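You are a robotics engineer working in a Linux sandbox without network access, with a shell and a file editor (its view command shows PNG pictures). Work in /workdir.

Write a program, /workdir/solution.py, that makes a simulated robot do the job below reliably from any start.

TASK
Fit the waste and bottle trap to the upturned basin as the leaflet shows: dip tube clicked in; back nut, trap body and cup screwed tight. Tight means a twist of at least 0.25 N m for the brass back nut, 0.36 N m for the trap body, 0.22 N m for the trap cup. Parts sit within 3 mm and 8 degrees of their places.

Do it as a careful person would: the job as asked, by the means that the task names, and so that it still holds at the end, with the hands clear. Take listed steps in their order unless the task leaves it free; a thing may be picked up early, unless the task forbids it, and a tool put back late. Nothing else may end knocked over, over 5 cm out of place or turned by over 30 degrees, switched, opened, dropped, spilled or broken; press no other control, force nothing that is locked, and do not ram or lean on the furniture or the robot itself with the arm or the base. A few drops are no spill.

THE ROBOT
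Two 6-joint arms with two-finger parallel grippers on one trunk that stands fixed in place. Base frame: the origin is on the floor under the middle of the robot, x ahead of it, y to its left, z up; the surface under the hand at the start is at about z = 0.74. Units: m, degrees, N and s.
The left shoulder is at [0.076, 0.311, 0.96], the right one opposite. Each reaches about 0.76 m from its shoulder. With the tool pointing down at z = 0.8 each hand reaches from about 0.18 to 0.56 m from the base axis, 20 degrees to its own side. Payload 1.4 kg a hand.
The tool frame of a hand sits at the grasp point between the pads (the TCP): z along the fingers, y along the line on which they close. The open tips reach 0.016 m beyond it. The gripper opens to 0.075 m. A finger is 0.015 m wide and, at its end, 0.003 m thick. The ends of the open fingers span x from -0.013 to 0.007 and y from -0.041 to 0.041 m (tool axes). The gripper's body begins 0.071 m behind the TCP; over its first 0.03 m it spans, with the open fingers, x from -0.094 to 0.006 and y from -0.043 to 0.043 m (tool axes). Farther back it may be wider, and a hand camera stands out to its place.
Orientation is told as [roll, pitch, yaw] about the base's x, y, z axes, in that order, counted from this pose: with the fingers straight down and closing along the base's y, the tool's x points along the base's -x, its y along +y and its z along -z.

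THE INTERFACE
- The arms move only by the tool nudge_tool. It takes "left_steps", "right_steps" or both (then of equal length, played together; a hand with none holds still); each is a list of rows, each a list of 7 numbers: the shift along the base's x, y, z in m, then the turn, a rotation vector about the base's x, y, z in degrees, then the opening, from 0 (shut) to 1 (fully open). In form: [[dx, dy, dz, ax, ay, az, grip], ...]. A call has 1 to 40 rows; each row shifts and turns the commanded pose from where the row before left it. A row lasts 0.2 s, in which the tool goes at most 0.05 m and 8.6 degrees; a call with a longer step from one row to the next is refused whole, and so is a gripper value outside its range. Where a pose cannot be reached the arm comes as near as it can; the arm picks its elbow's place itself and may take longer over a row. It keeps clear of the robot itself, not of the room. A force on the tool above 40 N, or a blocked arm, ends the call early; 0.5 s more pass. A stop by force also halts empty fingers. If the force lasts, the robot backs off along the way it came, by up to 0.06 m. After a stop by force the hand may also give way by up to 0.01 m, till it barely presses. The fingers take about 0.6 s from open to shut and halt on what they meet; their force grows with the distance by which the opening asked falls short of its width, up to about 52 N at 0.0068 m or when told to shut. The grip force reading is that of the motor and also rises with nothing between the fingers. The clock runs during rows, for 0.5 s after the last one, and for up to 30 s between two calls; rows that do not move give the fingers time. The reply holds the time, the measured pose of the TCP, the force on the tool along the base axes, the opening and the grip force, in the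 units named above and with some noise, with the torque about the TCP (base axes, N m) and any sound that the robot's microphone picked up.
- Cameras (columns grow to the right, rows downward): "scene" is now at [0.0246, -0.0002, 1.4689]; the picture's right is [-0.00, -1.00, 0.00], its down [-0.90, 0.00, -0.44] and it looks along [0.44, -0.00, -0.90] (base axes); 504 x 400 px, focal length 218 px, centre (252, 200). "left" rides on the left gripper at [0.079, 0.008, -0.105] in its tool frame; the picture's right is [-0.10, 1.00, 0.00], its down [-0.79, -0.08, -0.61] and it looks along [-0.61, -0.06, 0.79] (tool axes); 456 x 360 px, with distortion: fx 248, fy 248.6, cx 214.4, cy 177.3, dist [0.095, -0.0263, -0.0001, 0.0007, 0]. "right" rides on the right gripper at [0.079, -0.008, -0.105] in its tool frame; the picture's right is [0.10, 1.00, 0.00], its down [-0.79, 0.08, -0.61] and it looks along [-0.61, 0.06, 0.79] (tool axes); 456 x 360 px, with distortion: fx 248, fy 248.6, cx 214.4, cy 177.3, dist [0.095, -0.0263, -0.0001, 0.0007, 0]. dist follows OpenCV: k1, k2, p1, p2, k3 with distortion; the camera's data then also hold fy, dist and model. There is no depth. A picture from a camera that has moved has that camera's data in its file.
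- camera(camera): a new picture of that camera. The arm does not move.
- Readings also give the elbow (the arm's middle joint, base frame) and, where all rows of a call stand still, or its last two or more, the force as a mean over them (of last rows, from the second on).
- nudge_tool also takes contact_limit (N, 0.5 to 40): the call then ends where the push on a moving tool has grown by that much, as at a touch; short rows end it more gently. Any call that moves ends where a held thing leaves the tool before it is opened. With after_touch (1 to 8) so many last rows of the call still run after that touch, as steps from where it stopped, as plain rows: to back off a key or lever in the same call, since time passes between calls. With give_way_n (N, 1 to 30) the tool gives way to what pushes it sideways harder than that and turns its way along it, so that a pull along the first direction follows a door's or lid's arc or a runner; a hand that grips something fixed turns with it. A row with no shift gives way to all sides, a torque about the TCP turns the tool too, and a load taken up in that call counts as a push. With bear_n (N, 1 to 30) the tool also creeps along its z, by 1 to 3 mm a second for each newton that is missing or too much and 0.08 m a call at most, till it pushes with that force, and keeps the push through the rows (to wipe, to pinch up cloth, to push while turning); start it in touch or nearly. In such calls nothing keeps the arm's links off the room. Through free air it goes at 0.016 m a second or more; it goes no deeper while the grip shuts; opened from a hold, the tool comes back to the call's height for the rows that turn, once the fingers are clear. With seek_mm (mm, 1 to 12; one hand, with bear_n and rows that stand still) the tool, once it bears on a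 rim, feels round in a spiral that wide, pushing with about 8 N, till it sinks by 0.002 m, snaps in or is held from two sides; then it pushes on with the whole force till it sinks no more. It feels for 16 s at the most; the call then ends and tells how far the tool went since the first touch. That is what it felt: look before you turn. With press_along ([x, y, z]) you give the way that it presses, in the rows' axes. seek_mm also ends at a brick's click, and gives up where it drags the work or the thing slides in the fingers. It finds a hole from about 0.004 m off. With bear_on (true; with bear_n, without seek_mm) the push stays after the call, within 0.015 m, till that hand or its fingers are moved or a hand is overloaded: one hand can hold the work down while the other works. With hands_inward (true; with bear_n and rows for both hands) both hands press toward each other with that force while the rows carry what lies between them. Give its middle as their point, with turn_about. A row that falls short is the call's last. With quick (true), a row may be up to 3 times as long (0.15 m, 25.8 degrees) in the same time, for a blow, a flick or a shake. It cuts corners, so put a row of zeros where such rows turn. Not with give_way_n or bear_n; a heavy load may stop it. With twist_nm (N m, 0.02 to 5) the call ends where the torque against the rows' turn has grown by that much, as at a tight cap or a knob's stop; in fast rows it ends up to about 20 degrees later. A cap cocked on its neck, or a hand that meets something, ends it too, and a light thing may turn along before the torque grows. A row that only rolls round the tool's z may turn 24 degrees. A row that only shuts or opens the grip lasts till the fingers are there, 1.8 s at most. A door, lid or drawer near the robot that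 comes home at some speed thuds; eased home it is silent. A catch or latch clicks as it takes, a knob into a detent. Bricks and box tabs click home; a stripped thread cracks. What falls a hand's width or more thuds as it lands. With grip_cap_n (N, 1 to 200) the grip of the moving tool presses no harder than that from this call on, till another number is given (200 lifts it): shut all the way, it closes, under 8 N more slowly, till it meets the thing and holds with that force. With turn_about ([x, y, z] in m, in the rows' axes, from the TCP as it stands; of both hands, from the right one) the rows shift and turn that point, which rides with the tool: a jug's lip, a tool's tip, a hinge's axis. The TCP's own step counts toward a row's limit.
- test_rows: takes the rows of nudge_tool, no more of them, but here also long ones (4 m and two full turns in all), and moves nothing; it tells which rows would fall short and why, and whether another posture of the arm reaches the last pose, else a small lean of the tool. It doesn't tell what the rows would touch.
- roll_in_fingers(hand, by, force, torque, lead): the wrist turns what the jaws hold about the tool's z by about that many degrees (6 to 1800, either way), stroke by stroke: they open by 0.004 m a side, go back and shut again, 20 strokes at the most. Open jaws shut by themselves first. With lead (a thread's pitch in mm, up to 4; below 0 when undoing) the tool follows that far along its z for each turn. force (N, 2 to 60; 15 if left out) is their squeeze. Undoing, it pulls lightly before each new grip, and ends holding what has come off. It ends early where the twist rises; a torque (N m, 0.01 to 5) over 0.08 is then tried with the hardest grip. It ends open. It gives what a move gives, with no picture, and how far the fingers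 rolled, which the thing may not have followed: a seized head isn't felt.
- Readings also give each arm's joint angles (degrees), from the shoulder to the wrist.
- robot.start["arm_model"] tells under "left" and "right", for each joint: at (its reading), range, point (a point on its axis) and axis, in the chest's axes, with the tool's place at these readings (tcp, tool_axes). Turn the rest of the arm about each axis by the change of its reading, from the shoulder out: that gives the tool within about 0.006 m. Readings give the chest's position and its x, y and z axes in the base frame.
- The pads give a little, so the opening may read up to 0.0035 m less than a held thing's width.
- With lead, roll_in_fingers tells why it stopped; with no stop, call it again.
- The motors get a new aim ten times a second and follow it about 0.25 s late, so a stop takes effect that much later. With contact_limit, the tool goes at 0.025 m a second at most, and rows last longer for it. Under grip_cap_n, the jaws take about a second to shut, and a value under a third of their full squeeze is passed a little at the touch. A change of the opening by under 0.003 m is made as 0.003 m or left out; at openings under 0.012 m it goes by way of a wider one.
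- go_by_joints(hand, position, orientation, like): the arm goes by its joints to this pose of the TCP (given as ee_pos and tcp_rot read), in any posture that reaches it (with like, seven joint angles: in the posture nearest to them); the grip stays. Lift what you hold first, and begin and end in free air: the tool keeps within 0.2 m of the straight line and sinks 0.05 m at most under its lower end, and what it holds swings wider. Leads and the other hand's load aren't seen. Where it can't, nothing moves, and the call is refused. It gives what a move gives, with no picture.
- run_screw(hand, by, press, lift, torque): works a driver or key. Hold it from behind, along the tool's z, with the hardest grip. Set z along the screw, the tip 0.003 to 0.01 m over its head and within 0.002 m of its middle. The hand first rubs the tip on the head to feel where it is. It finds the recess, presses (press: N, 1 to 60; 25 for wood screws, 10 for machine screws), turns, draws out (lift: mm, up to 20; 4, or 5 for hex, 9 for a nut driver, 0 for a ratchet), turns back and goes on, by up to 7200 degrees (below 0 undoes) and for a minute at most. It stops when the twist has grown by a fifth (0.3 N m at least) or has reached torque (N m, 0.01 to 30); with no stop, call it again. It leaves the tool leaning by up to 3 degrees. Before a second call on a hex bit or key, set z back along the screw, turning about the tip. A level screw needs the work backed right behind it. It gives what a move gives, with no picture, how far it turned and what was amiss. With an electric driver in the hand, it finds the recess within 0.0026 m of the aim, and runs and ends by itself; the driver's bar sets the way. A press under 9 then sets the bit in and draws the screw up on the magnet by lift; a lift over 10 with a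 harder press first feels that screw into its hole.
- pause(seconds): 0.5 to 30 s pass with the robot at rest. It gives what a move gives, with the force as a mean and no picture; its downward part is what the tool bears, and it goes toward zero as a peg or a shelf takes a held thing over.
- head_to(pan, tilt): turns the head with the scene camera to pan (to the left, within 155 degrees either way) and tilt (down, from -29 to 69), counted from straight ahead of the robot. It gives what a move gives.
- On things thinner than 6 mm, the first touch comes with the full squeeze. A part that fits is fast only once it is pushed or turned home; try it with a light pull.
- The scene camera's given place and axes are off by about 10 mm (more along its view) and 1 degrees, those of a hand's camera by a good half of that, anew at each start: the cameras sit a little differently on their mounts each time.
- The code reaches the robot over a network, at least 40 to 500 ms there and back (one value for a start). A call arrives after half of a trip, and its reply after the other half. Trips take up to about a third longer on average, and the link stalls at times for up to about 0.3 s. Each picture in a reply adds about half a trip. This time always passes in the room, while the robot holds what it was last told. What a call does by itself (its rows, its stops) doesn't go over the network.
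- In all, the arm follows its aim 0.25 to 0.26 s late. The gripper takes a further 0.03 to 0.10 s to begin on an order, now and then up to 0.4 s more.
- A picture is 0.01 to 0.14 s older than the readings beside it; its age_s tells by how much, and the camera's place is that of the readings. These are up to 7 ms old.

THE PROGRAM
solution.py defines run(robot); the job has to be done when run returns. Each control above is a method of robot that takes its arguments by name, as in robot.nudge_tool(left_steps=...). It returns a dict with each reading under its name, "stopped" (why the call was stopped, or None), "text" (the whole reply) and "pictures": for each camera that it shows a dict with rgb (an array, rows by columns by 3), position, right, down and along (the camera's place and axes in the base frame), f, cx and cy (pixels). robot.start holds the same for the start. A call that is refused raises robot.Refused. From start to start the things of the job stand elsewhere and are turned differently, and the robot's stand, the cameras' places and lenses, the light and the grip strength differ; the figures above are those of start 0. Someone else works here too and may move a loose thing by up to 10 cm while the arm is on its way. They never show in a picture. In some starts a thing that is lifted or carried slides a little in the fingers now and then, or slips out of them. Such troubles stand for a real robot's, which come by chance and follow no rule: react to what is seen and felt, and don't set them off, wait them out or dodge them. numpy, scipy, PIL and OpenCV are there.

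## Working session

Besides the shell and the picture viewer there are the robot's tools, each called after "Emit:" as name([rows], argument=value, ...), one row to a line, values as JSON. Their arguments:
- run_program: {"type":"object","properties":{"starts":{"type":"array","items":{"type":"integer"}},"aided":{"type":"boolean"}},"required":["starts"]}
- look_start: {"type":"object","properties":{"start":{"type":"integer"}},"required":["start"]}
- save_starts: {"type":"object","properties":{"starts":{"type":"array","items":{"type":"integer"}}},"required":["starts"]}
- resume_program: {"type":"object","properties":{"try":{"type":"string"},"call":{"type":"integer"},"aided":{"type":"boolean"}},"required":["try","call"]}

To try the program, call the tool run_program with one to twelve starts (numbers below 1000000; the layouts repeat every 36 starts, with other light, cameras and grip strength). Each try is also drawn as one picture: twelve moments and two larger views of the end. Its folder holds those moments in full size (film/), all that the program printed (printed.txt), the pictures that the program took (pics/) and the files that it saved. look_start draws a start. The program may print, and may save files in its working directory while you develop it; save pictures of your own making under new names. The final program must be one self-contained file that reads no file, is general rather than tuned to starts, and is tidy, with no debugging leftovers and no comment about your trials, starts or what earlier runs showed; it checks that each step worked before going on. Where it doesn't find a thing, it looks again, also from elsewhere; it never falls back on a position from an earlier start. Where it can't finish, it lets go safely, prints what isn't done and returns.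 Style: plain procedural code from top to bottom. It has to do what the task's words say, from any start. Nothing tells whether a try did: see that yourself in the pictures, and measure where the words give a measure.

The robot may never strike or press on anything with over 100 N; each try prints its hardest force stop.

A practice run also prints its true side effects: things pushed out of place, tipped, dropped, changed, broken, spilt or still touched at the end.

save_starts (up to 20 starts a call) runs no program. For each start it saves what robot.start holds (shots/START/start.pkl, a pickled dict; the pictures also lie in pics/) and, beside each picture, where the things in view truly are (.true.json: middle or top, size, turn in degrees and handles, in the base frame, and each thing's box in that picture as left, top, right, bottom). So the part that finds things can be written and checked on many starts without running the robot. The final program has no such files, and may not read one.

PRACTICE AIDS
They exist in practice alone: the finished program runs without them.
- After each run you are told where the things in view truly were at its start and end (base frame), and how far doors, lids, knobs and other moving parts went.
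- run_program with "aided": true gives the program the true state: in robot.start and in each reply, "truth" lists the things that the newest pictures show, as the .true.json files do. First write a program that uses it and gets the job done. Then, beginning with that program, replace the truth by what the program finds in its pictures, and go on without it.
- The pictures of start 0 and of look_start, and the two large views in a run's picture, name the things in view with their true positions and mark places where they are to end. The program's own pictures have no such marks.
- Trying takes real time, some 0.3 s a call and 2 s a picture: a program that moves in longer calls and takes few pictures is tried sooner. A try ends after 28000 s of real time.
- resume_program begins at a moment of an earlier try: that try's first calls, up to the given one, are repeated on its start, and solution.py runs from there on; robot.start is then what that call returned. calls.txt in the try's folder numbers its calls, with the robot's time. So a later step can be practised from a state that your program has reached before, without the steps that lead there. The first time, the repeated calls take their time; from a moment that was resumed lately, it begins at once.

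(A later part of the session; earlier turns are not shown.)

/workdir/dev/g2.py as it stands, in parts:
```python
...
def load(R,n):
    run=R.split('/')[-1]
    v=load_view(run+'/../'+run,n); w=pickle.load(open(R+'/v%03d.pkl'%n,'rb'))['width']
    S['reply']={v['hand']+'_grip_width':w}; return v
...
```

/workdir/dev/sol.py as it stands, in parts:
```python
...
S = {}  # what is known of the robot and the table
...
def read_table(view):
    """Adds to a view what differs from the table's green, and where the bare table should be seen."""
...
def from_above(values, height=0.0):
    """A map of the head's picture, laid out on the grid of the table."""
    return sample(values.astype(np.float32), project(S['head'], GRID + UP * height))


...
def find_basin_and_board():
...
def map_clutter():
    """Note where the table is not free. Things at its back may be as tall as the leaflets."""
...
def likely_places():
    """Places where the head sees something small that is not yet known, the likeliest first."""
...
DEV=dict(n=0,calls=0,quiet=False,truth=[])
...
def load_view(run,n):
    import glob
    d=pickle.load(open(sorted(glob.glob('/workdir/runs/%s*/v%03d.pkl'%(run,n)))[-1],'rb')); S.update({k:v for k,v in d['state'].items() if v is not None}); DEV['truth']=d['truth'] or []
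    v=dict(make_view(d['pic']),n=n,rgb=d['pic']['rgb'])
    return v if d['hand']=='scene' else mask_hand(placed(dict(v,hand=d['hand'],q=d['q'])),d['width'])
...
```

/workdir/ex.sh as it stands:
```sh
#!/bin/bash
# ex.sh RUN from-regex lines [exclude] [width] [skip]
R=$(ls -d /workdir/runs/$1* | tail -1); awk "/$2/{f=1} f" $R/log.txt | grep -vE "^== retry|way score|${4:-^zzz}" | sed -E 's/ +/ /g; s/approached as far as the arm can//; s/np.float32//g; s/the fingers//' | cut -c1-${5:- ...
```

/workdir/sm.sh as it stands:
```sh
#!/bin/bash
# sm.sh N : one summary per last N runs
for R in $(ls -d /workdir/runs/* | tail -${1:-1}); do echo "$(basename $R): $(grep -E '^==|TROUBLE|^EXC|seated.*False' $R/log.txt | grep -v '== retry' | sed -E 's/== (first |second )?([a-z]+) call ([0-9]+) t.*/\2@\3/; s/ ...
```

Emit:
run_program(starts=[10,11,14,15,16,17,19,20], aided=true)

```text
start 10: the program ran to its end; ended at 2619 s after 867 calls; force stops 0; side effects: pipe set leaflet was pushed out of place; picture: runs/081_start10/film.png
truly, at the start (base frame, m): upturned steel basin middle [0.371, -0.024, 0.806], turned -90.0 degrees; thick rubber washer middle [0.301, 0.345, 0.757], turned -89.0 degrees; grey overflow collar middle [0.204, -0.226, 0.75], turned 131.0 degrees; thick rubber washer middle [0.303, 0.165, 0.757], turned -89.0 degrees; white plastic washer middle [0.302, 0.255, 0.755], turned -89.0 degrees; small red washer middle [0.394, 0.206, 0.755], turned -89.0 degrees; blue sealing ring middle [0.393, 0.306, 0.756], turned -89.0 degrees; brass back nut middle [0.229, -0.378, 0.745], turned 89.0 degrees; trap body middle [0.36, -0.298, 0.766], turned -65.0 degrees; grey dip tube middle [0.399, -0.467, 0.756], turned -137.0 degrees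; trap cup middle [0.473, -0.227, 0.764], turned -160.0 degrees; washer board middle [0.348, 0.255, 0.747], turned -89.0 degrees
truly, at the end (base frame, m): upturned steel basin middle [0.36, -0.028, 0.806], turned -92.0 degrees; thick rubber washer middle [0.36, -0.028, 0.839], turned 138.0 degrees; grey overflow collar middle [0.363, -0.017, 0.826], turned 75.0 degrees; thick rubber washer middle [0.36, -0.029, 0.813], turned -134.0 degrees; white plastic washer middle [0.359, -0.029, 0.843], turned -93.0 degrees; blue sealing ring middle [0.36, -0.029, 0.92], turned 140.0 degrees; brass back nut middle [0.36, -0.028, 0.85], turned -170.0 degrees; trap body middle [0.373, -0.034, 0.895], turned -24.0 degrees; grey dip tube middle [0.36, -0.028, 0.916], turned 140.0 degrees; trap cup middle [0.36, -0.028, 0.945], turned -116.0 degrees; blue taped plastic pipe middle [0.318, -0.615, 0.792], turned -90.0 degrees; red taped copper pipe middle [0.318, -0.665, 0.792], turned -90.0 degrees; long copper pipe middle [0.382, -0.615, 0.804], turned -90.0 degrees; long plastic pipe middle [0.382, -0.665, 0.804], turned -90.0 degrees; grey blanking plug middle [0.318, -0.715, 0.769], turned -90.0 degrees; pipe stand middle [0.35, -0.69, 0.753], turned -90.0 degrees

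start 11: the program ran to its end; ended at 2177 s after 790 calls; force stops 0; side effects: none; picture: runs/081_start11/film.png
truly, at the start (base frame, m): upturned steel basin middle [0.373, 0.032, 0.806], turned -88.0 degrees; thick rubber washer middle [0.252, 0.466, 0.757], turned -86.0 degrees; grey overflow collar middle [0.352, -0.19, 0.75], turned 79.0 degrees; thick rubber washer middle [0.266, 0.287, 0.757], turned -86.0 degrees; white plastic washer middle [0.259, 0.376, 0.755], turned -86.0 degrees; small red washer middle [0.354, 0.333, 0.755], turned -86.0 degrees; blue sealing ring middle [0.347, 0.433, 0.756], turned -86.0 degrees; brass back nut middle [0.231, -0.208, 0.745], turned 179.0 degrees; trap body middle [0.353, -0.428, 0.766], turned 173.0 degrees; grey dip tube middle [0.504, -0.187, 0.756], turned 93.0 degrees; trap cup middle [0.549, -0.312, 0.764], turned 81.0 degrees; washer board middle [0.305, 0.38, 0.747], turned -86.0 degrees
truly, at the end (base frame, m): upturned steel basin middle [0.371, 0.029, 0.806], turned -89.0 degrees; thick rubber washer middle [0.371, 0.029, 0.839], turned 142.0 degrees; grey overflow collar middle [0.373, 0.039, 0.826], turned 82.0 degrees; thick rubber washer middle [0.372, 0.028, 0.813], turned -69.0 degrees; white plastic washer middle [0.372, 0.029, 0.843], turned 149.0 degrees; blue sealing ring middle [0.371, 0.029, 0.92], turned -38.0 degrees; brass back nut middle [0.371, 0.029, 0.85], turned 141.0 degrees; trap body middle [0.38, 0.018, 0.895], turned -50.0 degrees; grey dip tube middle [0.371, 0.029, 0.916], turned -70.0 degrees; trap cup middle [0.371, 0.029, 0.945], turned 130.0 degrees; blue taped plastic pipe middle [0.318, -0.565, 0.792], turned -90.0 degrees; red taped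 copper pipe middle [0.318, -0.615, 0.792], turned -90.0 degrees; long copper pipe middle [0.382, -0.565, 0.804], turned -90.0 degrees; long plastic pipe middle [0.382, -0.615, 0.804], turned -90.0 degrees; washer board middle [0.305, 0.38, 0.747], turned -86.0 degrees; grey blanking plug middle [0.318, -0.665, 0.769], turned -90.0 degrees

start 14: the program ran to its end; ended at 1944 s after 752 calls; force stops 0; side effects: none; picture: runs/081_start14/film.png
truly, at the start (base frame, m): upturned steel basin middle [0.435, -0.014, 0.806], turned 104.0 degrees; thick rubber washer middle [0.391, 0.421, 0.757], turned -98.0 degrees; grey overflow collar middle [0.691, -0.337, 0.75], turned 83.0 degrees; thick rubber washer middle [0.367, 0.243, 0.757], turned -98.0 degrees; white plastic washer middle [0.379, 0.332, 0.755], turned -98.0 degrees; small red washer middle [0.463, 0.27, 0.755], turned -98.0 degrees; blue sealing ring middle [0.477, 0.369, 0.756], turned -98.0 degrees; brass back nut middle [0.439, -0.371, 0.745], turned -108.0 degrees; trap body middle [0.385, -0.231, 0.766], turned 8.0 degrees; grey dip tube middle [0.632, -0.235, 0.756], turned 52.0 degrees; trap cup middle [0.298, -0.339, 0.764], turned 174.0 degrees; washer board middle [0.425, 0.326, 0.747], turned -98.0 degrees
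truly, at the end (base frame, m): upturned steel basin middle [0.429, -0.018, 0.806], turned 102.0 degrees; thick rubber washer middle [0.428, -0.019, 0.839], turned 149.0 degrees; grey overflow collar middle [0.432, -0.008, 0.826], turned 73.0 degrees; thick rubber washer middle [0.429, -0.018, 0.813], turned -81.0 degrees; white plastic washer middle [0.429, -0.018, 0.843], turned 166.0 degrees; blue sealing ring middle [0.429, -0.018, 0.92], turned 150.0 degrees; brass back nut middle [0.429, -0.018, 0.85], turned -50.0 degrees; trap body middle [0.432, -0.032, 0.895], turned -78.0 degrees; grey dip tube middle [0.429, -0.018, 0.916], turned 139.0 degrees; trap cup middle [0.429, -0.018, 0.945], turned -115.0 degrees; blue taped plastic pipe middle [0.418, -0.615, 0.792], turned -90.0 degrees; red taped copper pipe middle [0.418, -0.665, 0.792], turned -90.0 degrees; long copper pipe middle [0.482, -0.615, 0.804], turned -90.0 degrees; washer board middle [0.424, 0.326, 0.747], turned -98.0 degrees; grey blanking plug middle [0.418, -0.715, 0.769], turned -90.0 degrees; long plastic pipe middle [0.482, -0.665, 0.804], turned -90.0 degrees

start 15: the program ran to its end; ended at 2201 s after 771 calls; force stops 0; side effects: none; picture: runs/081_start15/film.png
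truly, at the start (base frame, m): upturned steel basin middle [0.413, 0.053, 0.806], turned -91.0 degrees; thick rubber washer middle [0.3, 0.461, 0.757], turned -77.0 degrees; grey overflow collar middle [0.528, -0.377, 0.75], turned 62.0 degrees; thick rubber washer middle [0.341, 0.286, 0.757], turned -77.0 degrees; white plastic washer middle [0.32, 0.373, 0.755], turned -77.0 degrees; small red washer middle [0.421, 0.345, 0.755], turned -77.0 degrees; blue sealing ring middle [0.399, 0.443, 0.756], turned -77.0 degrees; brass back nut middle [0.634, -0.281, 0.745], turned 162.0 degrees; trap body middle [0.314, -0.362, 0.766], turned -152.0 degrees; grey dip tube middle [0.676, -0.133, 0.756], turned -119.0 degrees; trap cup middle [0.492, -0.245, 0.764], turned 121.0 degrees; washer board middle [0.365, 0.384, 0.747], turned -77.0 degrees; trap leaflet middle [0.687, 0.262, 0.873], turned -84.0 degrees
truly, at the end (base frame, m): upturned steel basin middle [0.412, 0.052, 0.806], turned -92.0 degrees; grey overflow collar middle [0.4, 0.051, 0.826], turned -177.0 degrees; blue sealing ring middle [0.412, 0.052, 0.92], turned 164.0 degrees; brass back nut middle [0.412, 0.052, 0.85], turned -101.0 degrees; trap body middle [0.422, 0.042, 0.895], turned -42.0 degrees; trap cup middle [0.412, 0.052, 0.945], turned 139.0 degrees; blue taped plastic pipe middle [0.368, -0.565, 0.792], turned -90.0 degrees; red taped copper pipe middle [0.368, -0.615, 0.792], turned -90.0 degrees; long copper pipe middle [0.432, -0.565, 0.804], turned -90.0 degrees; washer board middle [0.365, 0.384, 0.747], turned -77.0 degrees; long plastic pipe middle [0.432, -0.615, 0.804], turned -90.0 degrees; grey blanking plug middle [0.368, -0.665, 0.769], turned -90.0 degrees; pipe stand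 middle [0.4, -0.64, 0.753], turned -90.0 degrees; red taped plastic pipe middle [0.432, -0.665, 0.786], turned -90.0 degrees

start 16: the program ran to its end; ended at 3059 s after 1064 calls; force stops 0; side effects: none; picture: runs/081_start16/film.png
truly, at the start (base frame, m): upturned steel basin middle [0.467, 0.013, 0.806], turned -87.0 degrees; thick rubber washer middle [0.455, 0.476, 0.757], turned -102.0 degrees; grey overflow collar middle [0.529, -0.296, 0.75], turned 2.0 degrees; thick rubber washer middle [0.417, 0.3, 0.757], turned -102.0 degrees; white plastic washer middle [0.436, 0.388, 0.755], turned -102.0 degrees; small red washer middle [0.515, 0.32, 0.755], turned -102.0 degrees; blue sealing ring middle [0.537, 0.417, 0.756], turned -102.0 degrees; brass back nut middle [0.292, -0.369, 0.745], turned -117.0 degrees; trap body middle [0.251, -0.143, 0.766], turned 98.0 degrees; grey dip tube middle [0.409, -0.344, 0.756], turned 97.0 degrees; trap cup middle [0.424, -0.204, 0.764], turned 158.0 degrees; washer board middle [0.481, 0.378, 0.747], turned -102.0 degrees; thread tape spool middle [0.4, 0.82, 0.748], turned -90.0 degrees
truly, at the end (base frame, m): upturned steel basin middle [0.468, 0.014, 0.806], turned -87.0 degrees; thick rubber washer middle [0.467, 0.014, 0.839], turned 151.0 degrees; grey overflow collar middle [0.478, 0.019, 0.826], turned 24.0 degrees; white plastic washer middle [0.468, 0.015, 0.843], turned 177.0 degrees; blue sealing ring middle [0.468, 0.014, 0.92], turned 158.0 degrees; brass back nut middle [0.468, 0.014, 0.85], turned 26.0 degrees; trap body middle [0.463, 0.001, 0.895], turned -110.0 degrees; grey dip tube middle [0.468, 0.014, 0.916], turned -157.0 degrees; trap cup middle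 [0.468, 0.014, 0.945], turned 173.0 degrees; blue taped plastic pipe middle [0.418, -0.565, 0.792], turned -90.0 degrees; red taped copper pipe middle [0.418, -0.615, 0.792], turned -90.0 degrees; long copper pipe middle [0.482, -0.565, 0.804], turned -90.0 degrees; grey blanking plug middle [0.418, -0.665, 0.769], turned -90.0 degrees; long plastic pipe middle [0.482, -0.615, 0.804], turned -90.0 degrees; pipe stand middle [0.45, -0.64, 0.753], turned -90.0 degrees

start 17: the program ran to its end; ended at 2221 s after 826 calls; force stops 0; side effects: none; picture: runs/081_start17/film.png
truly, at the start (base frame, m): upturned steel basin middle [0.511, 0.136, 0.806], turned -87.0 degrees; thick rubber washer middle [0.362, 0.543, 0.757], turned -80.0 degrees; grey overflow collar middle [0.501, -0.122, 0.75], turned 131.0 degrees; thick rubber washer middle [0.392, 0.366, 0.757], turned -80.0 degrees; white plastic washer middle [0.377, 0.455, 0.755], turned -80.0 degrees; small red washer middle [0.476, 0.421, 0.755], turned -80.0 degrees; blue sealing ring middle [0.459, 0.519, 0.756], turned -80.0 degrees; brass back nut middle [0.464, -0.284, 0.745], turned 154.0 degrees; trap body middle [0.734, -0.045, 0.766], turned -4.0 degrees; grey dip tube middle [0.344, -0.131, 0.756], turned -99.0 degrees; trap cup middle [0.68, -0.161, 0.764], turned 128.0 degrees; blue taped plastic pipe middle [0.468, -0.465, 0.792], turned -90.0 degrees; red taped copper pipe middle [0.468, -0.515, 0.792], turned -90.0 degrees; long copper pipe middle [0.532, -0.465, 0.804], turned -90.0 degrees; grey blanking plug middle [0.468, -0.565, 0.769], turned -90.0 degrees; long plastic pipe middle [0.532, -0.515, 0.804], turned -90.0 degrees
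truly, at the end (base frame, m): upturned steel basin middle [0.504, 0.14, 0.806], turned -87.0 degrees; grey overflow collar middle [0.494, 0.145, 0.826], turned 154.0 degrees; blue sealing ring middle [0.505, 0.14, 0.92], turned 168.0 degrees; brass back nut middle [0.504, 0.14, 0.85], turned -111.0 degrees; trap body middle [0.507, 0.126, 0.895], turned -78.0 degrees; trap cup middle [0.504, 0.14, 0.945], turned 171.0 degrees; washer board middle [0.421, 0.462, 0.747], turned -80.0 degrees; red taped copper pipe middle [0.468, -0.515, 0.792], turned -90.0 degrees; blue taped plastic pipe middle [0.468, -0.465, 0.792], turned -90.0 degrees; grey blanking plug middle [0.468, -0.565, 0.769], turned -90.0 degrees

start 19: the program ran to its end; ended at 2636 s after 983 calls; force stops 0; side effects: none; picture: runs/081_start19/film.png
truly, at the start (base frame, m): upturned steel basin middle [0.53, 0.09, 0.806], turned -90.0 degrees; thick rubber washer middle [0.359, 0.46, 0.757], turned -90.0 degrees; grey overflow collar middle [0.453, -0.19, 0.75], turned -19.0 degrees; thick rubber washer middle [0.358, 0.28, 0.757], turned -90.0 degrees; white plastic washer middle [0.358, 0.37, 0.755], turned -90.0 degrees; small red washer middle [0.45, 0.319, 0.755], turned -90.0 degrees; blue sealing ring middle [0.45, 0.419, 0.756], turned -90.0 degrees; brass back nut middle [0.436, -0.337, 0.745], turned -141.0 degrees; trap body middle [0.583, -0.141, 0.766], turned -72.0 degrees; grey dip tube middle [0.484, -0.091, 0.756], turned -154.0 degrees; trap cup middle [0.631, -0.341, 0.764], turned -16.0 degrees; blue taped plastic pipe middle [0.468, -0.515, 0.792], turned -90.0 degrees; red taped copper pipe middle [0.468, -0.565, 0.792], turned -90.0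 degrees; long copper pipe middle [0.532, -0.515, 0.804], turned -90.0 degrees; grey blanking plug middle [0.468, -0.615, 0.769], turned -90.0 degrees; long plastic pipe middle [0.532, -0.565, 0.804], turned -90.0 degrees
truly, at the end (base frame, m): upturned steel basin middle [0.521, 0.094, 0.806], turned -89.0 degrees; grey overflow collar middle [0.532, 0.095, 0.826], turned 2.0 degrees; blue sealing ring middle [0.521, 0.094, 0.92], turned 172.0 degrees; brass back nut middle [0.521, 0.094, 0.85], turned -97.0 degrees; trap body middle [0.512, 0.083, 0.895], turned -129.0 degrees; trap cup middle [0.521, 0.094, 0.945], turned 70.0 degrees; washer board middle [0.403, 0.369, 0.747], turned -90.0 degrees; blue taped plastic pipe middle [0.468, -0.515, 0.792], turned -90.0 degrees; red taped copper pipe middle [0.468, -0.565, 0.792], turned -90.0 degrees; grey blanking plug middle [0.468, -0.615, 0.769], turned -90.0 degrees; long copper pipe middle [0.532, -0.515, 0.804], turned -90.0 degrees

start 20: the program ran to its end; ended at 2376 s after 912 calls; force stops 0; side effects: none; picture: runs/081_start20/film.png
truly, at the start (base frame, m): upturned steel basin middle [0.423, 0.047, 0.806], turned -91.0 degrees; thick rubber washer middle [0.364, 0.439, 0.757], turned -87.0 degrees; grey overflow collar middle [0.303, -0.182, 0.75], turned 2.0 degrees; thick rubber washer middle [0.372, 0.259, 0.757], turned -87.0 degrees; white plastic washer middle [0.368, 0.349, 0.755], turned -87.0 degrees; small red washer middle [0.462, 0.304, 0.755], turned -87.0 degrees; blue sealing ring middle [0.458, 0.404, 0.756], turned -87.0 degrees; brass back nut middle [0.265, -0.439, 0.745], turned -177.0 degrees; trap body middle [0.429, -0.186, 0.766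], turned 23.0 degrees; grey dip tube middle [0.558, -0.236, 0.756], turned -147.0 degrees; trap cup middle [0.4, -0.319, 0.764], turned -91.0 degrees; blue taped plastic pipe middle [0.368, -0.565, 0.792], turned -90.0 degrees; long copper pipe middle [0.432, -0.565, 0.804], turned -90.0 degrees; red taped copper pipe middle [0.368, -0.615, 0.792], turned -90.0 degrees; long plastic pipe middle [0.432, -0.615, 0.804], turned -90.0 degrees; washer board middle [0.414, 0.351, 0.747], turned -87.0 degrees
truly, at the end (base frame, m): upturned steel basin middle [0.419, 0.047, 0.806], turned -92.0 degrees; grey overflow collar middle [0.423, 0.058, 0.826], turned 72.0 degrees; blue sealing ring middle [0.419, 0.047, 0.92], turned 148.0 degrees; brass back nut middle [0.419, 0.047, 0.85], turned -46.0 degrees; trap body middle [0.428, 0.058, 0.895], turned 50.0 degrees; trap cup middle [0.419, 0.047, 0.945], turned -40.0 degrees; blue taped plastic pipe middle [0.368, -0.565, 0.792], turned -90.0 degrees; red taped copper pipe middle [0.368, -0.615, 0.792], turned -90.0 degrees; long copper pipe middle [0.432, -0.565, 0.804], turned -90.0 degrees; grey blanking plug middle [0.368, -0.665, 0.769], turned -90.0 degrees; long plastic pipe middle [0.432, -0.615, 0.804], turned -90.0 degrees; pipe stand middle [0.4, -0.64, 0.753], turned -90.0 degrees; red taped plastic pipe middle [0.432, -0.665, 0.786], turned -90.0 degrees; washer board middle [0.423, 0.352, 0.747], turned -93.0 degrees
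```

```bash
cd /workdir; ./sm.sh 8 420; for r in runs/081_*; do echo $(basename $r) $(grep '^==' $r/log.txt | sed -n '1p;$p' | awk '{print $(NF-2),$NF}'); done
```

```text
081_start10: rubber@47 collar@77 <collar is out of reach> <collar is no longer under the hand> <fingers missed the collar> <collar is out of reach> rubber@177 white@204 <unseated> nut@230 red@412 body@450 <body is no longer under the hand> tube@666 blue@704 cup@739 end@866 
081_start11: rubber@31 collar@64 rubber@96 white@125 nut@146 red@346 body@386 tube@551 blue@594 <blue slipped out of the fingers> cup@648 end@789 
081_start14: rubber@31 collar@59 rubber@85 white@112 nut@135 red@301 body@341 tube@523 blue@561 cup@594 end@751 
081_start15: rubber@31 collar@62 rubber@87 white@117 nut@141 red@319 body@357 tube@522 blue@563 <blue does not go down> <blue slipped out of the fingers> 3x<unseated> cup@628 end@770 
081_start16: rubber@40 collar@71 rubber@94 white@121 nut@142 <nut slipped out of the fingers> red@382 body@427 3x<hand does not get down to the body> tube@789 blue@850 cup@898 end@1063 
081_start17: rubber@31 collar@60 rubber@99 <second rubber did not go over> white@141 nut@162 <unseated> red@352 body@390 tube@579 blue@623 cup@656 end@825 
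081_start19: rubber@31 <first rubber does not go down> 18x<unseated> collar@206 rubber@231 white@261 nut@284 <nut slipped out of the fingers> red@454 body@500 tube@692 blue@768 cup@803 end@982 
081_start20: rubber@31 collar@59 rubber@86 white@117 nut@140 red@329 body@371 tube@549 blue@590 3x<blue slipped out of the fingers> 6x<unseated> cup@772 end@911 
081_start10 09:54 41 10:16 176
081_start11 09:53 12 10:11 59
081_start14 09:53 10 10:09 51
081_start15 09:53 11 10:11 56
081_start16 09:53 26 10:19 261
081_start17 09:53 13 10:11 81
081_start19 09:53 12 10:14 75
081_start20 09:53 11 10:12 72
```

```bash
cd /workdir; ./ex.sh 081_start10 '== collar' 48 'nothing' 120; ls runs/081_start10/film
```

```text
== collar call 77 t271 09:55 cpu 43
 TROUBLE the collar is out of reach
 find again collar [112.1 -461.0 785.6]
 seen 28 collar 0.45 0.60 raw z 784.6 lean 83.2 [101.7 -522.4 784.6] {off -91 -303 27 y131/-80}
 plan collar right cost 15/11 tilt -48 hd 81
 seen 29 collar 0.66 0.60 raw z 799.9 lean 89.9 [105.5 -513.3 799.9] {off -88 -294 41 y131/-88}
 NOT seen 30 collar 0.19 0.60 None {off -88 -294 41 y131/-88}
 TROUBLE the collar is no longer under the hand
 plan collar right cost 14/1 tilt -41 hd 80
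 seen 31 collar 0.34 0.60 raw z 786.3 lean 89.2 [101.2 -513.7 786.3] {off -93 -295 27 y131/-89}
 seen 32 collar 0.69 0.60 raw z 790.1 lean 87.9 [107.1 -514.0 790.1] {off -87 -295 31 y131/-91}
 bad width 0.0
 bad width 0.0
 TROUBLE  missed the collar
 plan collar right cost 17/11 tilt -53 hd 79
 seen 33 collar 0.65 0.60 raw z 789.8 lean 86.9 [108.2 -490.6 789.8] {off -86 -271 30 y131/-92}
 plan collar right cost 34/22 tilt -50 hd 76
 seen 34 collar 0.51 0.60 raw z 790.5 lean 89.1 [105.1 -485.9 790.5] {off -89 -266 31 y131/-86}
 plan collar right cost 47/32 tilt -50 hd 79
 seen 35 collar 0.48 0.60 raw z 791.4 lean 86.5 [99.7 -461.2 791.4] {off -94 -241 32 y131/-81}
 plan collar right cost 23/18 tilt 58 hd -99 -> [540.0 -340.0] up
 !! c110 right hand out of reach, : row 6 (row 6: joint 4 at its end (1 is at the shoulder); short by 0.004 m and 3.0 de
 seen 36 collar 0.46 0.60 raw z 765.0 lean 85.0 [100.8 -481.3 765.0] {off -92 -261 6 y131/-79}
 plan collar right cost 54/48 tilt 55 hd -97 -> [540.0 -340.0] up
 !! c113 right hand out of reach, : row 11 (row 11: joint 4 at its end (1 is at the shoulder); short by 0.002 m and 3.0 
 seen 37 collar 0.71 0.60 raw z 764.1 lean 89.4 [104.5 -470.0 764.1] {off -89 -250 4 y131/-89}
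 TROUBLE the collar is out of reach
 find again collar [104.5 -470.0 764.1] [112.1 -461.0 785.6]
 seen 46 collar 0.71 0.90 raw z 740.4 lean 4.9 [204.1 -232.7 740.0] {off -8 1 0 y131/134}
 plan collar right cost 8/5 tilt -15 hd -40 -> [480.0 -360.0] up
 seen 47 collar 0.78 0.79 raw z 739.7 lean 0.6 [206.0 -234.3 739.9] {off -4 2 -0 y131/119}
 plan collar right cost 9/6 tilt -15 hd -45 -> [480.0 -360.0] up
 seen 48 collar 0.77 0.78 raw z 741.1 lean 0.9 [205.7 -234.9 740.5] {off -4 1 0 y131/119}
 seen 49 collar 0.63 0.74 raw z 740.1 lean 1.3 [204.7 -235.3 740.0] {off -7 -1 0 y131/134}
 held 50 0.52 [-0.5 0.2 -0.8] tip 1.5 w 57.3 
 held 51 0.59 [0.2 -0.0 -0.1] tip 2.1 w 57.3 
 plan collar right cost 0/0 tilt 15 hd 33
 seen 52 collar 0.63 0.94 raw z 735.3 lean 0.5 [480.9 -359.9 738.3] {off -6 1 -2 y75/76}
 seen 53 collar 0.55 0.91 raw z 734.5 lean 0.8 [480.5 -363.0 737.6] {off -7 -2 -2 y75/75}
 held 54 0.46 [-1.6 0.1 0.9] tip 1.4 w 57.3 
 held 55 0.57 [-0.1 0.1 -0.0] tip 0.6 w 57.3 
 waste 55 right 0.69 0.69 [1.1 -1.8 0.7] z 872.0 raw 875.9 b 0.22
 truly {-4 8 886 t1 y112}
 held 56 0.59 [-0.3 -0.3 1.2] tip 1.4 w 57.3 
 waste 56 right 0.75 0.38 [-1.8 1.5 0.7] z 872.7 raw 872.7 b 0.22
 held 57 0.66 [-0.5 0.2 0.8] tip 0.4 w 57.3 
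 waste 58 right 0.96 0.96 [1.9 -0.3 -0.8] z 871.9 raw 870.7 b 0.22
 seated collar 58 True 0.66 [-0.8 2.2 -1.1] lean 1.4 {2 11 826 t0 y79} 
00_0s.png
01_68s.png
02_116s.png
03_255s.png
04_413s.png
05_709s.png
06_891s.png
07_1221s.png
08_1503s.png
09_1996s.png
10_2335s.png
11_2619s.png
```

View /workdir/runs/081_start10/film.png

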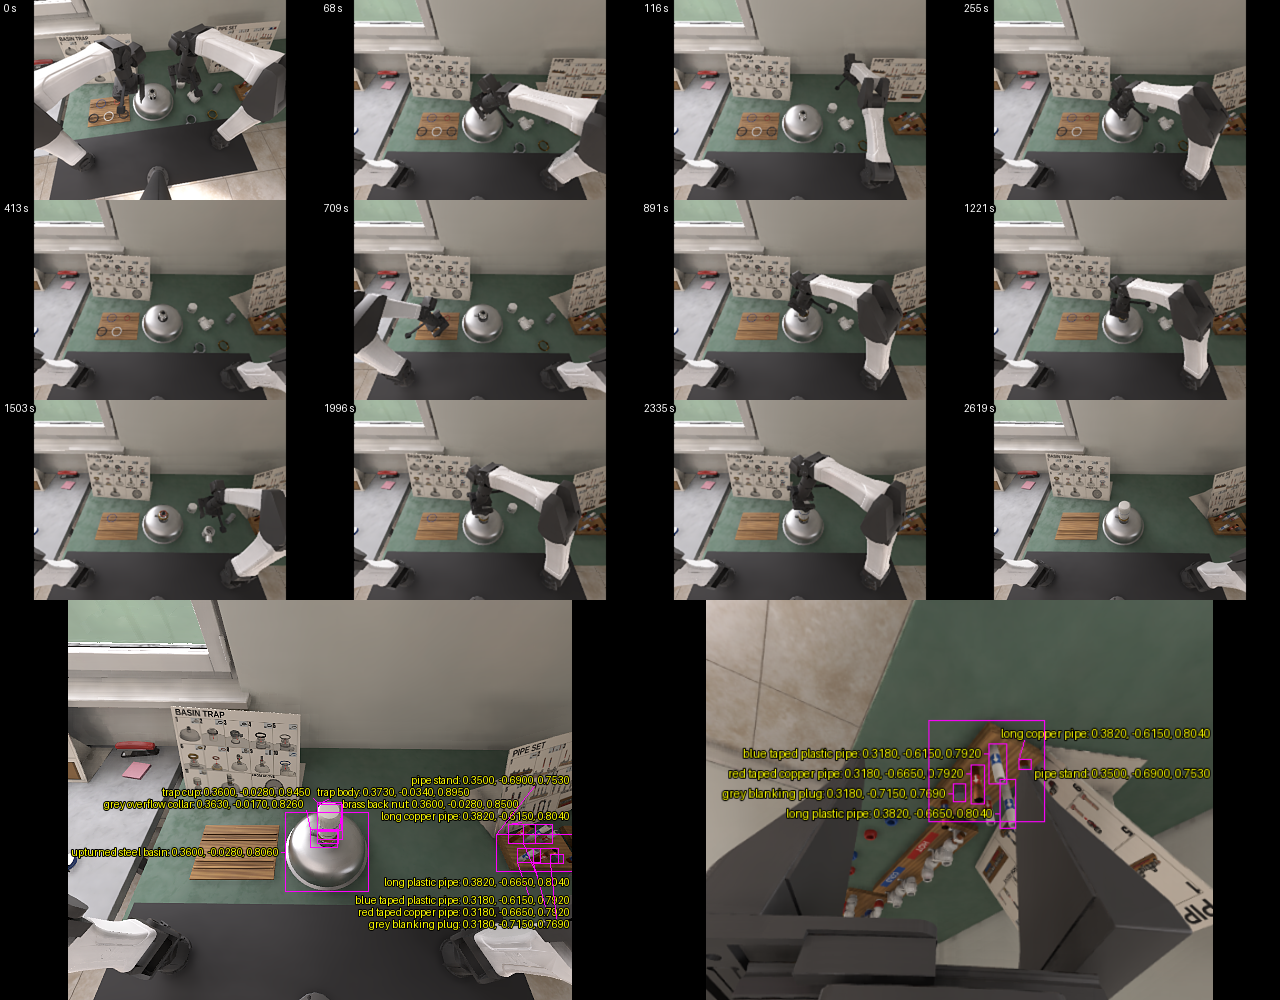

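```bash
cd /workdir; head -42 runs/081_start10/log.txt | grep -v 'waste\|held\|truly' | cut -c1-110; sed -n '1,/^def likely_places/p' src/s4_find.py
```

```text
mount left [-6.7  0.7 11.2] 0.75
mount right [ 8.2 -1.5 -5.2] 0.80
basin [380.0 -20.0 740.0] 1.95
board [356.0 264.0 740.0] 90 0.03
  seen 10 body 0.74 1.00 raw z 765.8 lean 88.1 [382.1 -269.5 765.8] {off -4 0 0 y-65/-153}
  seen 11 cup 0.81 1.00 raw z 736.2 lean 1.0 [472.2 -225.3 739.4] {off -1 2 -1 y-160/0}
  seen 12 tube 0.88 1.00 raw z 758.8 lean 89.2 [424.9 -495.0 758.8] {off -1 1 0 y-137/133}
  seen 13 nut 0.58 1.00 raw z 752.7 lean 2.1 [225.3 -376.4 742.1] {off -4 2 3 y89/39}
  nothing 14 at [539.0 95.7 740.0] 0.15 0.58 False
   way score -0.030
  nothing 15 at [691.0 -452.3 740.0] 0.11 0.73 False
 find again collar
   way score -0.030
  nothing 17 at [548.0 80.0 739.5] 0.35 0.58 False
  nothing 18 at [288.0 -592.0 739.5] 0.17 0.59 False
  nothing 19 at [536.0 -520.0 739.5] 0.52 0.65 False
  seen 20 collar 0.75 0.60 raw z 785.6 lean 82.4 [112.1 -461.0 785.6] {off -83 -238 23 y131/-114}
== first rubber call 47 t175 09:54 cpu 41
 plan first rubber right cost 0/0 tilt 20 hd 7
  seen 21 first rubber 0.72 1.00 raw z 760.2 lean 1.4 [299.4 164.6 755.0] {off -4 -0 1 y-89/70}
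  seen 22 first rubber 0.73 1.00 raw z 755.2 lean 0.3 [296.9 164.5 754.3] {off -6 -0 0 y-89/70}
 seated first rubber 27 True 0.79 [0.9 0.4 -0.9] lean 0.7 {0 0 813 t0 y-130} 
== collar call 77 t271 09:55 cpu 43
 TROUBLE the collar is out of reach
== retry collar call 77 t271 09:55 cpu 43
 find again collar [112.1 -461.0 785.6]
# ---------------------------------------------------------------- finding things

WASTE_TOP = 0.872
RAIL_TOP = 0.754
CLOSE = 0.008  # a thing that is known to within this is looked at again from nearly the same place
ON_BOARD = {'first rubber': (0.09, -ROW), 'white': (0, -ROW), 'second rubber': (-0.09, -ROW), 'red': (0.05, ROW),
            'blue': (-0.05, ROW)}
LOOSE = ('collar', 'nut', 'body', 'tube', 'cup')
HEIGHT = dict(rubber=0.006, white=0.003, red=0.003, blue=0.004, collar=0.02, nut=0.011, body=0.071, tube=0.08, cup=0.048)
SYMMETRY = dict.fromkeys(HEIGHT, 0) | dict(collar=360, nut=60, body=360)  # degrees after which a part looks the same
AXIS_HEIGHT, DROOP = dict(body=0.0294, tube=0.016, cup=0.03), dict(body=-12.5, tube=0, cup=0)  # of parts on their side


def overview(tilt=55):
    """A picture of the whole table from the head, with the arms out of the way."""
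    for hand in sorted(S['out']):
        park(hand)
    S['reply'] = S['robot'].head_to(pan=0, tilt=tilt)
    note(S['reply'])  # dev
    reply = S['robot'].camera(camera='scene')
    view = make_view(reply['pictures']['scene'])
    keep_picture(view, reply)  # dev
    S['head'] = read_table(dict(view, eye=view['eye'] + S['head shift']))


def board_shadow(view):
    (c, A), covered = S['board'], np.zeros(view['grey'].shape, np.uint8)
    corners = c + np.array([(1, 1), (1, -1), (-1, -1), (-1, 1)]) * (BOARD + 0.004) @ A[:, :2].T + UP * 0.006
    rim = np.linspace(corners, np.roll(corners, 1, 0), 12).reshape(-1, 3)
    rim = rim[(rim - view['eye']) @ view['axes'][2] > 0.03]
    if len(rim) > 2:
        cv2.fillConvexPoly(covered, cv2.convexHull(np.round(project(view, rim)).astype(np.int32)), 1)
    return covered


def read_table(view):
    """Adds to a view what differs from the table's green, and where the bare table should be seen."""
    rows, columns = np.indices(view['grey'].shape)
    X = on_level(view, np.dstack([columns, rows]), TABLE)
    past_plate = gap_to_plate(X + (view['eye'] - X) * np.clip((0.857 - TABLE) / (view['eye'][2] - TABLE), 0, 1)) > 0.006
    free = view['free'] * past_plate
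    area = (abs(X[..., 0] - 0.45) < 0.3) & (abs(X[..., 1]) < 0.8) & (free > 0)
    bare = on_grid(S['edge'], X) > 0 if 'edge' in S else np.ones_like(area)
    if 'basin' in S['things']:
        sight_lines = X[..., None, :] + (view['eye'] - X)[..., None, :] * np.linspace(0.02, 0.7, 12)[:, None]
        bare &= (distance(SHAPE['basin'], *S['things']['basin'], sight_lines).min(-1) > 0.008) & (board_shadow(view) == 0)
    return dict(view, off=off_table(view, area), bare=bare, free=free)


def from_above(values, height=0.0):
    """A map of the head's picture, laid out on the grid of the table."""
    return sample(values.astype(np.float32), project(S['head'], GRID + UP * height))


def ring_mean(values, inner, outer):
    r = np.hypot(*np.mgrid[-40:41, -40:41]) * CELL
    kernel = ((r >= inner) & (r <= outer)).astype(np.float32)
    return cv2.filter2D(values, -1, kernel / kernel.sum())


def wooden():
    tan = S['head']['warm'] - S['head']['cool']
    return from_above((tan - np.median(tan[S['head']['off'] < 0.5]) > 0.2) & (S['head']['off'] > 2), 0.008)


def find_basin():
    steel, green = from_above(S['head']['off'] > 0.9, 0.02) * (1 - wooden()), from_above(S['head']['off'] < 0.9)
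    score = (ring_mean(steel, 0, 0.115) + ring_mean(green, 0.14, 0.16)) * (abs(GRID[..., 0] - 0.48) < 0.24)
    say('basin', mm(GRID.reshape(-1, 3)[score.argmax()]), '%.2f' % score.max())  # dev
    return at_height(GRID.reshape(-1, 3)[score.argmax()], WASTE_TOP) if score.max() > 1.1 else None


def find_board():
    """The washer board's middle and axes, either way round."""
    boards, wood = [], cv2.morphologyEx((wooden() > 0.5).astype(np.uint8), cv2.MORPH_CLOSE, np.ones((5, 5)))
    for contour in cv2.findContours(wood, cv2.RETR_EXTERNAL, cv2.CHAIN_APPROX_NONE)[0]:
        box = cv2.boxPoints(cv2.minAreaRect(contour))[:, ::-1] * CELL + GRID[0, 0, :2]
        short, long = sorted([box[1] - box[0], box[2] - box[1]], key=np.linalg.norm)
        sizes = np.array([np.linalg.norm(long), np.linalg.norm(short), cv2.contourArea(contour) * CELL ** 2])
        wrong = abs(sizes / [*2 * BOARD, 4 * BOARD.prod()] - 1).sum()
        boards.append((wrong, np.r_[box.mean(0), TABLE], yawed(yaw_of(long))))
    wrong, *board = min(boards, key=lambda b: b[0], default=(1, None))
    say('board', mm(board[0]), '%.0f %.2f' % (yaw_of(board[1][:, 0]), wrong)) if wrong < 1 else None  # dev
    return board if wrong < 0.5 else None


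def find_basin_and_board():
    basin, board = find_basin(), find_board()
    if basin is None or board is None:
        return False
    (middle, A), head = board, S['head']
    grey_rings = ring_mean(from_above(head['cool'] - head['warm'] + head['light'], 0.015), 0.022, 0.031)
    if on_grid(grey_rings, middle + A[:, 1] * ROW) > on_grid(grey_rings, middle - A[:, 1] * ROW):
        A = A @ yawed(180)
    S['board'] = middle, A
    S['things'].update(basin=(basin, np.eye(3)), waste=(basin, np.eye(3)))
    for key, place in ON_BOARD.items():
        S['things'][key] = at_height(middle + A[:, :2] @ place, RAIL_TOP), np.eye(3)
    return True


def follow_board(place):
    """Let the head see whether the board has been moved, and its washers with it. Gives where a place on it now is."""
    overview()
    (c0, A0), (c, A) = S['board'], find_board() or S['board']
    Y = yawed(wrap(2 * yaw_of(A0.T @ A[:, 0])) / 2)
    if apart(c, c0) < 0.025 and abs(yaw_of(Y[:, 0])) < 8:
        return place
    move_board(c - c0, Y)
    return c + Y @ (place - c0)


def unexplained():
    """The pixels of the head's picture that show something other than the table, the board and the known parts."""
    head, known = S['head'], board_shadow(S['head'])
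    for key, (c, A) in S['things'].items():
        known |= shadow(head, SHAPE[kind(key)], c, A)
    return (head['off'] > 1) & (cv2.dilate(known, np.ones((7, 7))) == 0)


def map_clutter():
    """Note where the table is not free. Things at its back may be as tall as the leaflets."""
    green = from_above(S['head']['off'] < 1) > 0.5
    green = cv2.morphologyEx(green.astype(np.uint8), cv2.MORPH_OPEN, np.ones((5, 5)))
    table = np.zeros_like(green)
    cv2.fillConvexPoly(table, cv2.convexHull(cv2.findNonZero(green)), 1)
    table = np.maximum.accumulate(cv2.erode(table, np.ones((7, 7))), 0)
    taken = cv2.morphologyEx((from_above(unexplained()) > 0.5) * table, cv2.MORPH_OPEN, np.ones((3, 3)))
    count, blobs = cv2.connectedComponents(taken)
    large = (np.bincount(blobs.ravel(), minlength=count) * CELL ** 2 > 0.025)[blobs] * taken
    small, big, tall, S['edge'] = [cv2.distanceTransform(1 - cells, cv2.DIST_L2, 5) * CELL
                                   for cells in (taken, large, large * (GRID[..., 0] > 0.58), 1 - table)]
    S['clutter'] = [(small, TABLE + 0.06), (big, 0.875), (tall, 1.01)]


def likely_places():
```

```bash
cd /workdir; cat src/s3_room.py
```

```text
# ---------------------------------------------------------------- room for the arm

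CELL = 0.004
GRID = np.stack(np.meshgrid(np.arange(0.1, 0.86, CELL), np.arange(-0.86, 0.86, CELL), [TABLE], indexing='ij'), -1)[:, :, 0]
BLADE = [(16, -6, 7, 3), (12, -8, 7, 3), (8, -12, 7, 3.5), (0, -19, 7, 4.5), (-8, -24, 7, 5.5), (-16, -29, 7, 6.5),
         (-30, -38, 8, 11), (-44, -50, 9, 15), (-58, -62, 10, 18)]  # a finger in mm: z, from x, to x, thickness
BALLS = ([(x, y, z, 14) for x in (-80, -56, -32, -8) for y in (-32, -11, 11, 32) for z in (-85, -100)]
         + [(-93, y, z, 4) for y in (-42, 0, 42) for z in (-73, -100)]
         + [(-44, 0, -125, 42), (-44, 0, -166, 42), (40, 0, -118, 18), (76, 8, -120, 22), (76, -8, -120, 22)])
HULL = np.array([(0, 0, 0, 20), (71, 0, -120, 24), (-44, 0, -60, 68), (-44, 0, -166, 54), (-44, 30, -90, 34),
                 (-44, -30, -90, 34)]) / 1000
BOARD = np.array([0.125, 0.092])  # half its length and width
ROW, RAIL = 0.046, 0.011  # a row of washers from the board's middle, a rail from its row's middle


def finger_points(opening):
    """Points on the fingers: x, y, z, radius."""
    return np.array([(x, side * (opening * 500 + y), z, 0) for z, x0, x1, thickness in BLADE
                     for x in np.linspace(x0, x1, 4) for y in (0, thickness) for side in (1, -1)]) / 1000


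def hand_points(opening):
    """The fingers' points, and balls that fill the gripper and its camera."""
    return np.vstack([finger_points(opening), np.array(BALLS) / 1000])


def part_points(name, c, A):
    """Small balls on a part's outside."""
    a = np.arange(8) * np.pi / 4
    rims = [s['origin'] + np.c_[r * np.cos(a), r * np.sin(a), 0 * a + z] @ s['axes'].T for s in SHAPE[name]
            for r in [s['P'][:, 0].max()] for z in np.linspace(s['P'][:, 1].min(), s['P'][:, 1].max(), 3)]
    X = c + np.concatenate(rims) @ A.T
    return np.c_[X, np.full(len(X), 0.002)]


def load_points(hand):
    """The hand as it is now, with what it holds."""
    points = hand_points(width(hand))
    if hand in S['held']:
        key, c, A = S['held'][hand]
        points = np.vstack([points, part_points(kind(key), c, A)])
    return points


def in_room(points, p, R):
    return p[..., None, :] + points[:, :3] @ np.swapaxes(R, -1, -2)


def on_grid(values, X):
    i, j = [((X[..., k] - GRID[0, 0, k]) / CELL + 0.5).astype(int).clip(0, GRID.shape[k] - 1) for k in (0, 1)]
    return values[i, j]


def gap_to_ground(X):
    """Distance from the table, the washer board and its rails."""
    c, A = S['board']
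    along, across, height = np.moveaxis(abs((X - c) @ A), -1, 0)
    board = np.maximum(np.maximum(along - BOARD[0], across - BOARD[1]), height - 0.006)
    rails = np.maximum(np.maximum(along - BOARD[0], abs(abs(across - ROW) - RAIL) - 0.0028), height - 0.014)
    return np.minimum(X[..., 2] - TABLE, np.minimum(board, rails))


def gap_to_plate(X):
    """Distance from the plate that carries the arms."""
    return np.linalg.norm(np.stack([X[..., 0] - 0.166, abs(X[..., 1]) - 0.432, abs(X[..., 2] - 0.84) - 0.0185], -1).clip(0), axis=-1)


def gap_to_things(X, skip=()):
    """Distance from the known parts, from everything else that stands on the table, and from the plate."""
    gap = np.min([gap_to_plate(X), *[np.hypot(on_grid(away, X), (X[..., 2] - top).clip(0)) for away, top in S['clutter']]], 0)
    for key, (c, A) in S['things'].items():
        near = apart(X, c) < (0.24 if key == 'basin' else 0.18)
        if key not in skip and near.any():
            gap[near] = np.minimum(gap[near], distance(SHAPE[kind(key)], c, A, X[near]))
    return gap


def room(hand, qs, points, skip=()):
    """Clearance of the given points of the hand, and of the forearm, in each posture."""
    X = in_room(points, *true_pose(hand, qs))
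    elbow, wrist, _ = arm_points(hand, qs + joint_error(qs, S['errors'][hand]))
    forearm = np.stack([elbow + (wrist - elbow) * u for u in (0.4, 0.6, 0.8, 1)], -2)
    X, radii = np.concatenate([X, forearm], -2), np.r_[points[:, 3], [0.04] * 4]
    return (gap_to_things(X, skip) - radii).min(-1), (gap_to_ground(X) - radii).min(-1)


def clear_of_trunk(hand, q):
    """Whether the robot, going by its readings, finds the hand clear of the plate and of its own arm's foot."""
    X = in_room(HULL, *forward(hand, q))
    gap = np.minimum(gap_to_plate(X), apart(X, SHOULDER[hand]) - 0.065) - HULL[:, 3]
    return (gap.min(-1) > 0.009) & (-SIDE[hand] * q[..., 0] < np.radians(75))


def ease(hand, p, R):
    """Degrees of joint travel in hand at a pose; below zero where it cannot be taken."""
    q = solve(hand, p, R)
    return np.where(clear_of_trunk(hand, q), margin(q), np.minimum(margin(q), -1))


def way_to(hand, q1):
    """Postures that lead to q1, with the shoulder raised as far as it takes to clear everything."""
    q0, points, best = joints(hand), load_points(hand), (-np.inf, None)
    for raised in np.radians([0, 6, 12, 20, 30, 42, 56]):
        over = [np.r_[q[0], max(q[1] - raised, min(q[1], -0.6)), q[2:]] for q in (q0, q1)]
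        corners = [q0, *over, q1]
        legs = [np.linspace(a, b, int(np.degrees(abs(b - a).max()) / 2) + 2) for a, b in zip(corners, corners[1:])]
        qs = np.vstack(legs)
        gaps = np.minimum(*room(hand, qs, points))
        gone = np.degrees(np.r_[0, np.cumsum(abs(np.diff(qs, axis=0)).max(1))])
        need = np.minimum(0.03, np.minimum(gaps[0] + gone * 0.001, gaps[-1] + (gone[-1] - gone) * 0.001) - 0.002)
        score = min((gaps - need).min(), 0) - 0.002 * (~clear_of_trunk(hand, qs)).sum() - raised * 1e-4
        if score > best[0]:
            best = score, np.vstack([np.vstack([leg[3::3], leg[-1:]]) for leg in legs])
        if score > -0.001:
            break
    say('   way score %.3f' % best[0]) if best[0] < -0.005 else None  # dev
    return best[1]


def travel(hand, q):
    """Swing an arm to a posture, once the other one is out of the way."""
    for other in S['out'] - {hand}:
        park(other)
    S['out'].add(hand)
    for _ in range(2):
        if follow(hand, way_to(hand, q)) or not S['reply']['stopped']:
            return
    raise RuntimeError(f'the {hand} arm is held up')


def move_to(hand, p, R):
    travel(hand, solve(hand, p, R))


def park(hand):
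    follow(hand, way_to(hand, np.radians([65 * SIDE[hand], -10, 100, 80, 90, 0])))
    S['out'].discard(hand)


def look_at(hand, target, reach, side=0, slant=0):
    """A picture of a place from about that far, that many degrees round it and that far off the vertical."""
    gaze = unit(np.array([-0.25, 0.45, 0.93] if hand in S['held'] else [-0.37, 0, 0.93]))
    turns, tilts, reaches = combine(np.arange(-90, 91, 15), np.arange(-30, 56, 5), [reach, reach + 0.04])
    R = tilted(bearing(hand, target) + turns, tilts)
    eye = target - reaches[:, None] * (R @ gaze)
    p = eye - R @ S['mount'][hand][0]
    free, gaps = ease(hand, p, R), np.minimum(*room(hand, solve(hand, p, R), load_points(hand)))
    sight = target + (eye - target)[:, None] * np.linspace(0.2, 0.8, 7)[:, None]
    hidden = distance(SHAPE['basin'], *S['things']['basin'], sight).min(1) < 0.02
    cost = (abs(lean_of(R @ gaze) - slant) + 0.3 * abs(turns - side) + 200 * (reaches - reach) + 30 * hidden
            + 3 * (8 - free).clip(0) + 2000 * (0.035 - gaps).clip(0))
    cost[(free < 2) | (gaps < 0.01)] = np.inf
    if np.isinf(cost.min()):
        return None
    move_to(hand, p[cost.argmin()], R[cost.argmin()])
    return look(hand)
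```

```bash
cd /workdir; awk '/== collar/{f=1} f' runs/081_start10/log.txt | grep -nE 'nothing|way score|!!' | head -16 | cut -c1-100; cat > dev/f1.py <<'E'
import sys,pickle,glob,numpy as np
from sol import *
run=sys.argv[1]
for n in range(int(sys.argv[2]),int(sys.argv[3])):
    d=pickle.load(open(glob.glob('/workdir/runs/%s*/v%03d.pkl'%(run,n))[0],'rb'))
    t=[x for x in d['truth'] or [] if sys.argv[4] in x['name']]
    print(n,d['hand'],np.round(d['pic']['position'],2),[(x['name'][:8],x['centre'],x['yaw']) for x in t])
E
cd dev; python3 f1.py 081_start10 27 47 leaflet | cut -c1-150; awk '/^def agreement\(/{f=1;print;next} f&&/^def /{exit} f' ../src/s2_vision.py
```

```text
25:   !! c110 right hand out of reach, approached as far as the arm can: row 6 (row 6: joint 4 at it
28:   !! c113 right hand out of reach, approached as far as the arm can: row 11 (row 11: joint 4 at 
33:  nothing 38 at [104.5 -470.0 739.5] 0.40 0.60 False
34:  nothing 40 at [548.0 -516.0 739.5] 0.65 0.57 False
35:  nothing 41 at [300.0 -580.0 739.5] 0.17 0.60 False
36:  nothing 42 at [536.0 100.0 739.5] 0.64 0.41 False
37:  nothing 43 at [188.0 -656.0 739.5] 0.27 0.84 False
38:  nothing 44 at [200.0 -460.0 739.5] 0.18 0.60 True
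39:  nothing 45 at [200.0 -620.0 739.5] 0.19 0.69 False
143:  nothing 113 at [365.4 -283.5 740.0] 0.26 0.80 False
159:   !! c613 stopped in row 4 (right hand): twist
161:   !! c627 stopped in row 7 (right hand): twist
163:   !! c641 stopped in row 4 (right hand): twist
186:   !! c699 heard: snap
222:   !! c858 stopped in row 7 (right hand): twist
27 right [ 0.36 -0.21  0.89] []
28 right [ 0.11 -0.45  1.03] []
29 right [ 0.12 -0.53  0.99] []
30 right [ 0.17 -0.52  0.98] []
31 right [ 0.11 -0.55  1.01] []
32 right [ 0.13 -0.54  0.97] []
33 right [ 0.14 -0.49  1.  ] []
34 right [ 0.12 -0.57  1.  ] []
35 right [ 0.1  -0.59  0.99] []
36 right [ 0.09 -0.55  1.06] []
37 right [ 0.13 -0.45  1.07] []
38 right [ 0.1  -0.46  1.03] []
39 scene [ 0.03 -0.    1.48] []
40 right [ 0.37 -0.43  1.  ] []
41 right [ 0.24 -0.5   1.05] []
42 left [0.36 0.16 0.99] [('trap lea', [0.653, 0.272, 0.873], -95.0)]
43 right [ 0.16 -0.57  1.01] []
44 right [ 0.19 -0.45  1.03] []
45 right [ 0.17 -0.56  1.02] []
46 right [ 0.19 -0.3   1.02] []
def agreement(view, shape, c, A):
    """How well a shape covers what is not table there, and nothing else: 1 at best, or where the table is not read."""
    if 'off' not in view:
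        return 1.0
    covered, free = shadow(view, shape, c, A), view['free'] > 0
    core = (cv2.erode(covered, np.ones((3, 3))) > 0) & free
    whole = cv2.fillConvexPoly(covered.copy(), cv2.convexHull(cv2.findNonZero(covered)), 1) if covered.any() else covered
    around = (cv2.dilate(whole, np.ones((17, 17))) > cv2.dilate(whole, np.ones((5, 5)))) & free
    thing, bare = view['off'] > 1, view['bare']
    gain = thing[core & bare].sum() - thing[around & bare].sum() + 0.6 * (core & ~bare).sum()
    return gain / max(core.sum(), 0.3 * covered.sum(), 10)
```

```bash
cd /workdir; cat > dev/f2.py <<'E'
import sys,pickle,glob,numpy as np,cv2
from sol import *
from PIL import Image
run=sys.argv[1]
v=load_view(run,1); S['things']={}; S['head shift']=np.zeros(3); DEV['quiet']='print'
S['head']=read_table(v); find_basin_and_board(); map_clutter()
pl=likely_places()
top=np.dstack([from_above(v['rgb'][...,k],0.0) for k in range(3)]).astype(np.uint8)
o=top.copy()
for (m,_),col in zip(S['clutter'],[(255,255,0),(255,0,255),(255,0,0)]):
    e=cv2.morphologyEx((m==0).astype(np.uint8),cv2.MORPH_GRADIENT,np.ones((2,2)))>0; o[e]=col
o[cv2.morphologyEx((S['edge']>0).astype(np.uint8),cv2.MORPH_GRADIENT,np.ones((2,2)))>0]=(0,255,255)
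o=cv2.resize(o[::-1,::-1],None,fx=2,fy=2)
v2=load_view(run,int(sys.argv[2]))
im=np.zeros((380+300,1008,3),np.uint8); im[:380,:860]=o; im[380:,:504]=v['rgb'][50:350]; im[380:,504:]=v2['rgb'][50:350]
Image.fromarray(im).save('z.png')
E
cd dev; python3 f2.py 081_start10 39
```

```text
basin [380.0 -20.0 740.0] 1.95
board [356.0 264.0 740.0] 90 0.03
  likely [368.0 -296.0] 0.69
  likely [484.0 -224.0] 0.69
  likely [400.0 -464.0] 0.65
  likely [236.0 -368.0] 0.48
  likely [548.0 100.0] 0.38
  likely [700.0 -448.0] 0.38
  likely [560.0 -448.0] 0.38
  likely [316.0 -572.0] 0.38
  likely [380.0 -576.0] 0.36
  likely [188.0 -636.0] 0.33
  likely [212.0 -224.0] 0.32
  likely [176.0 -460.0] 0.31
```

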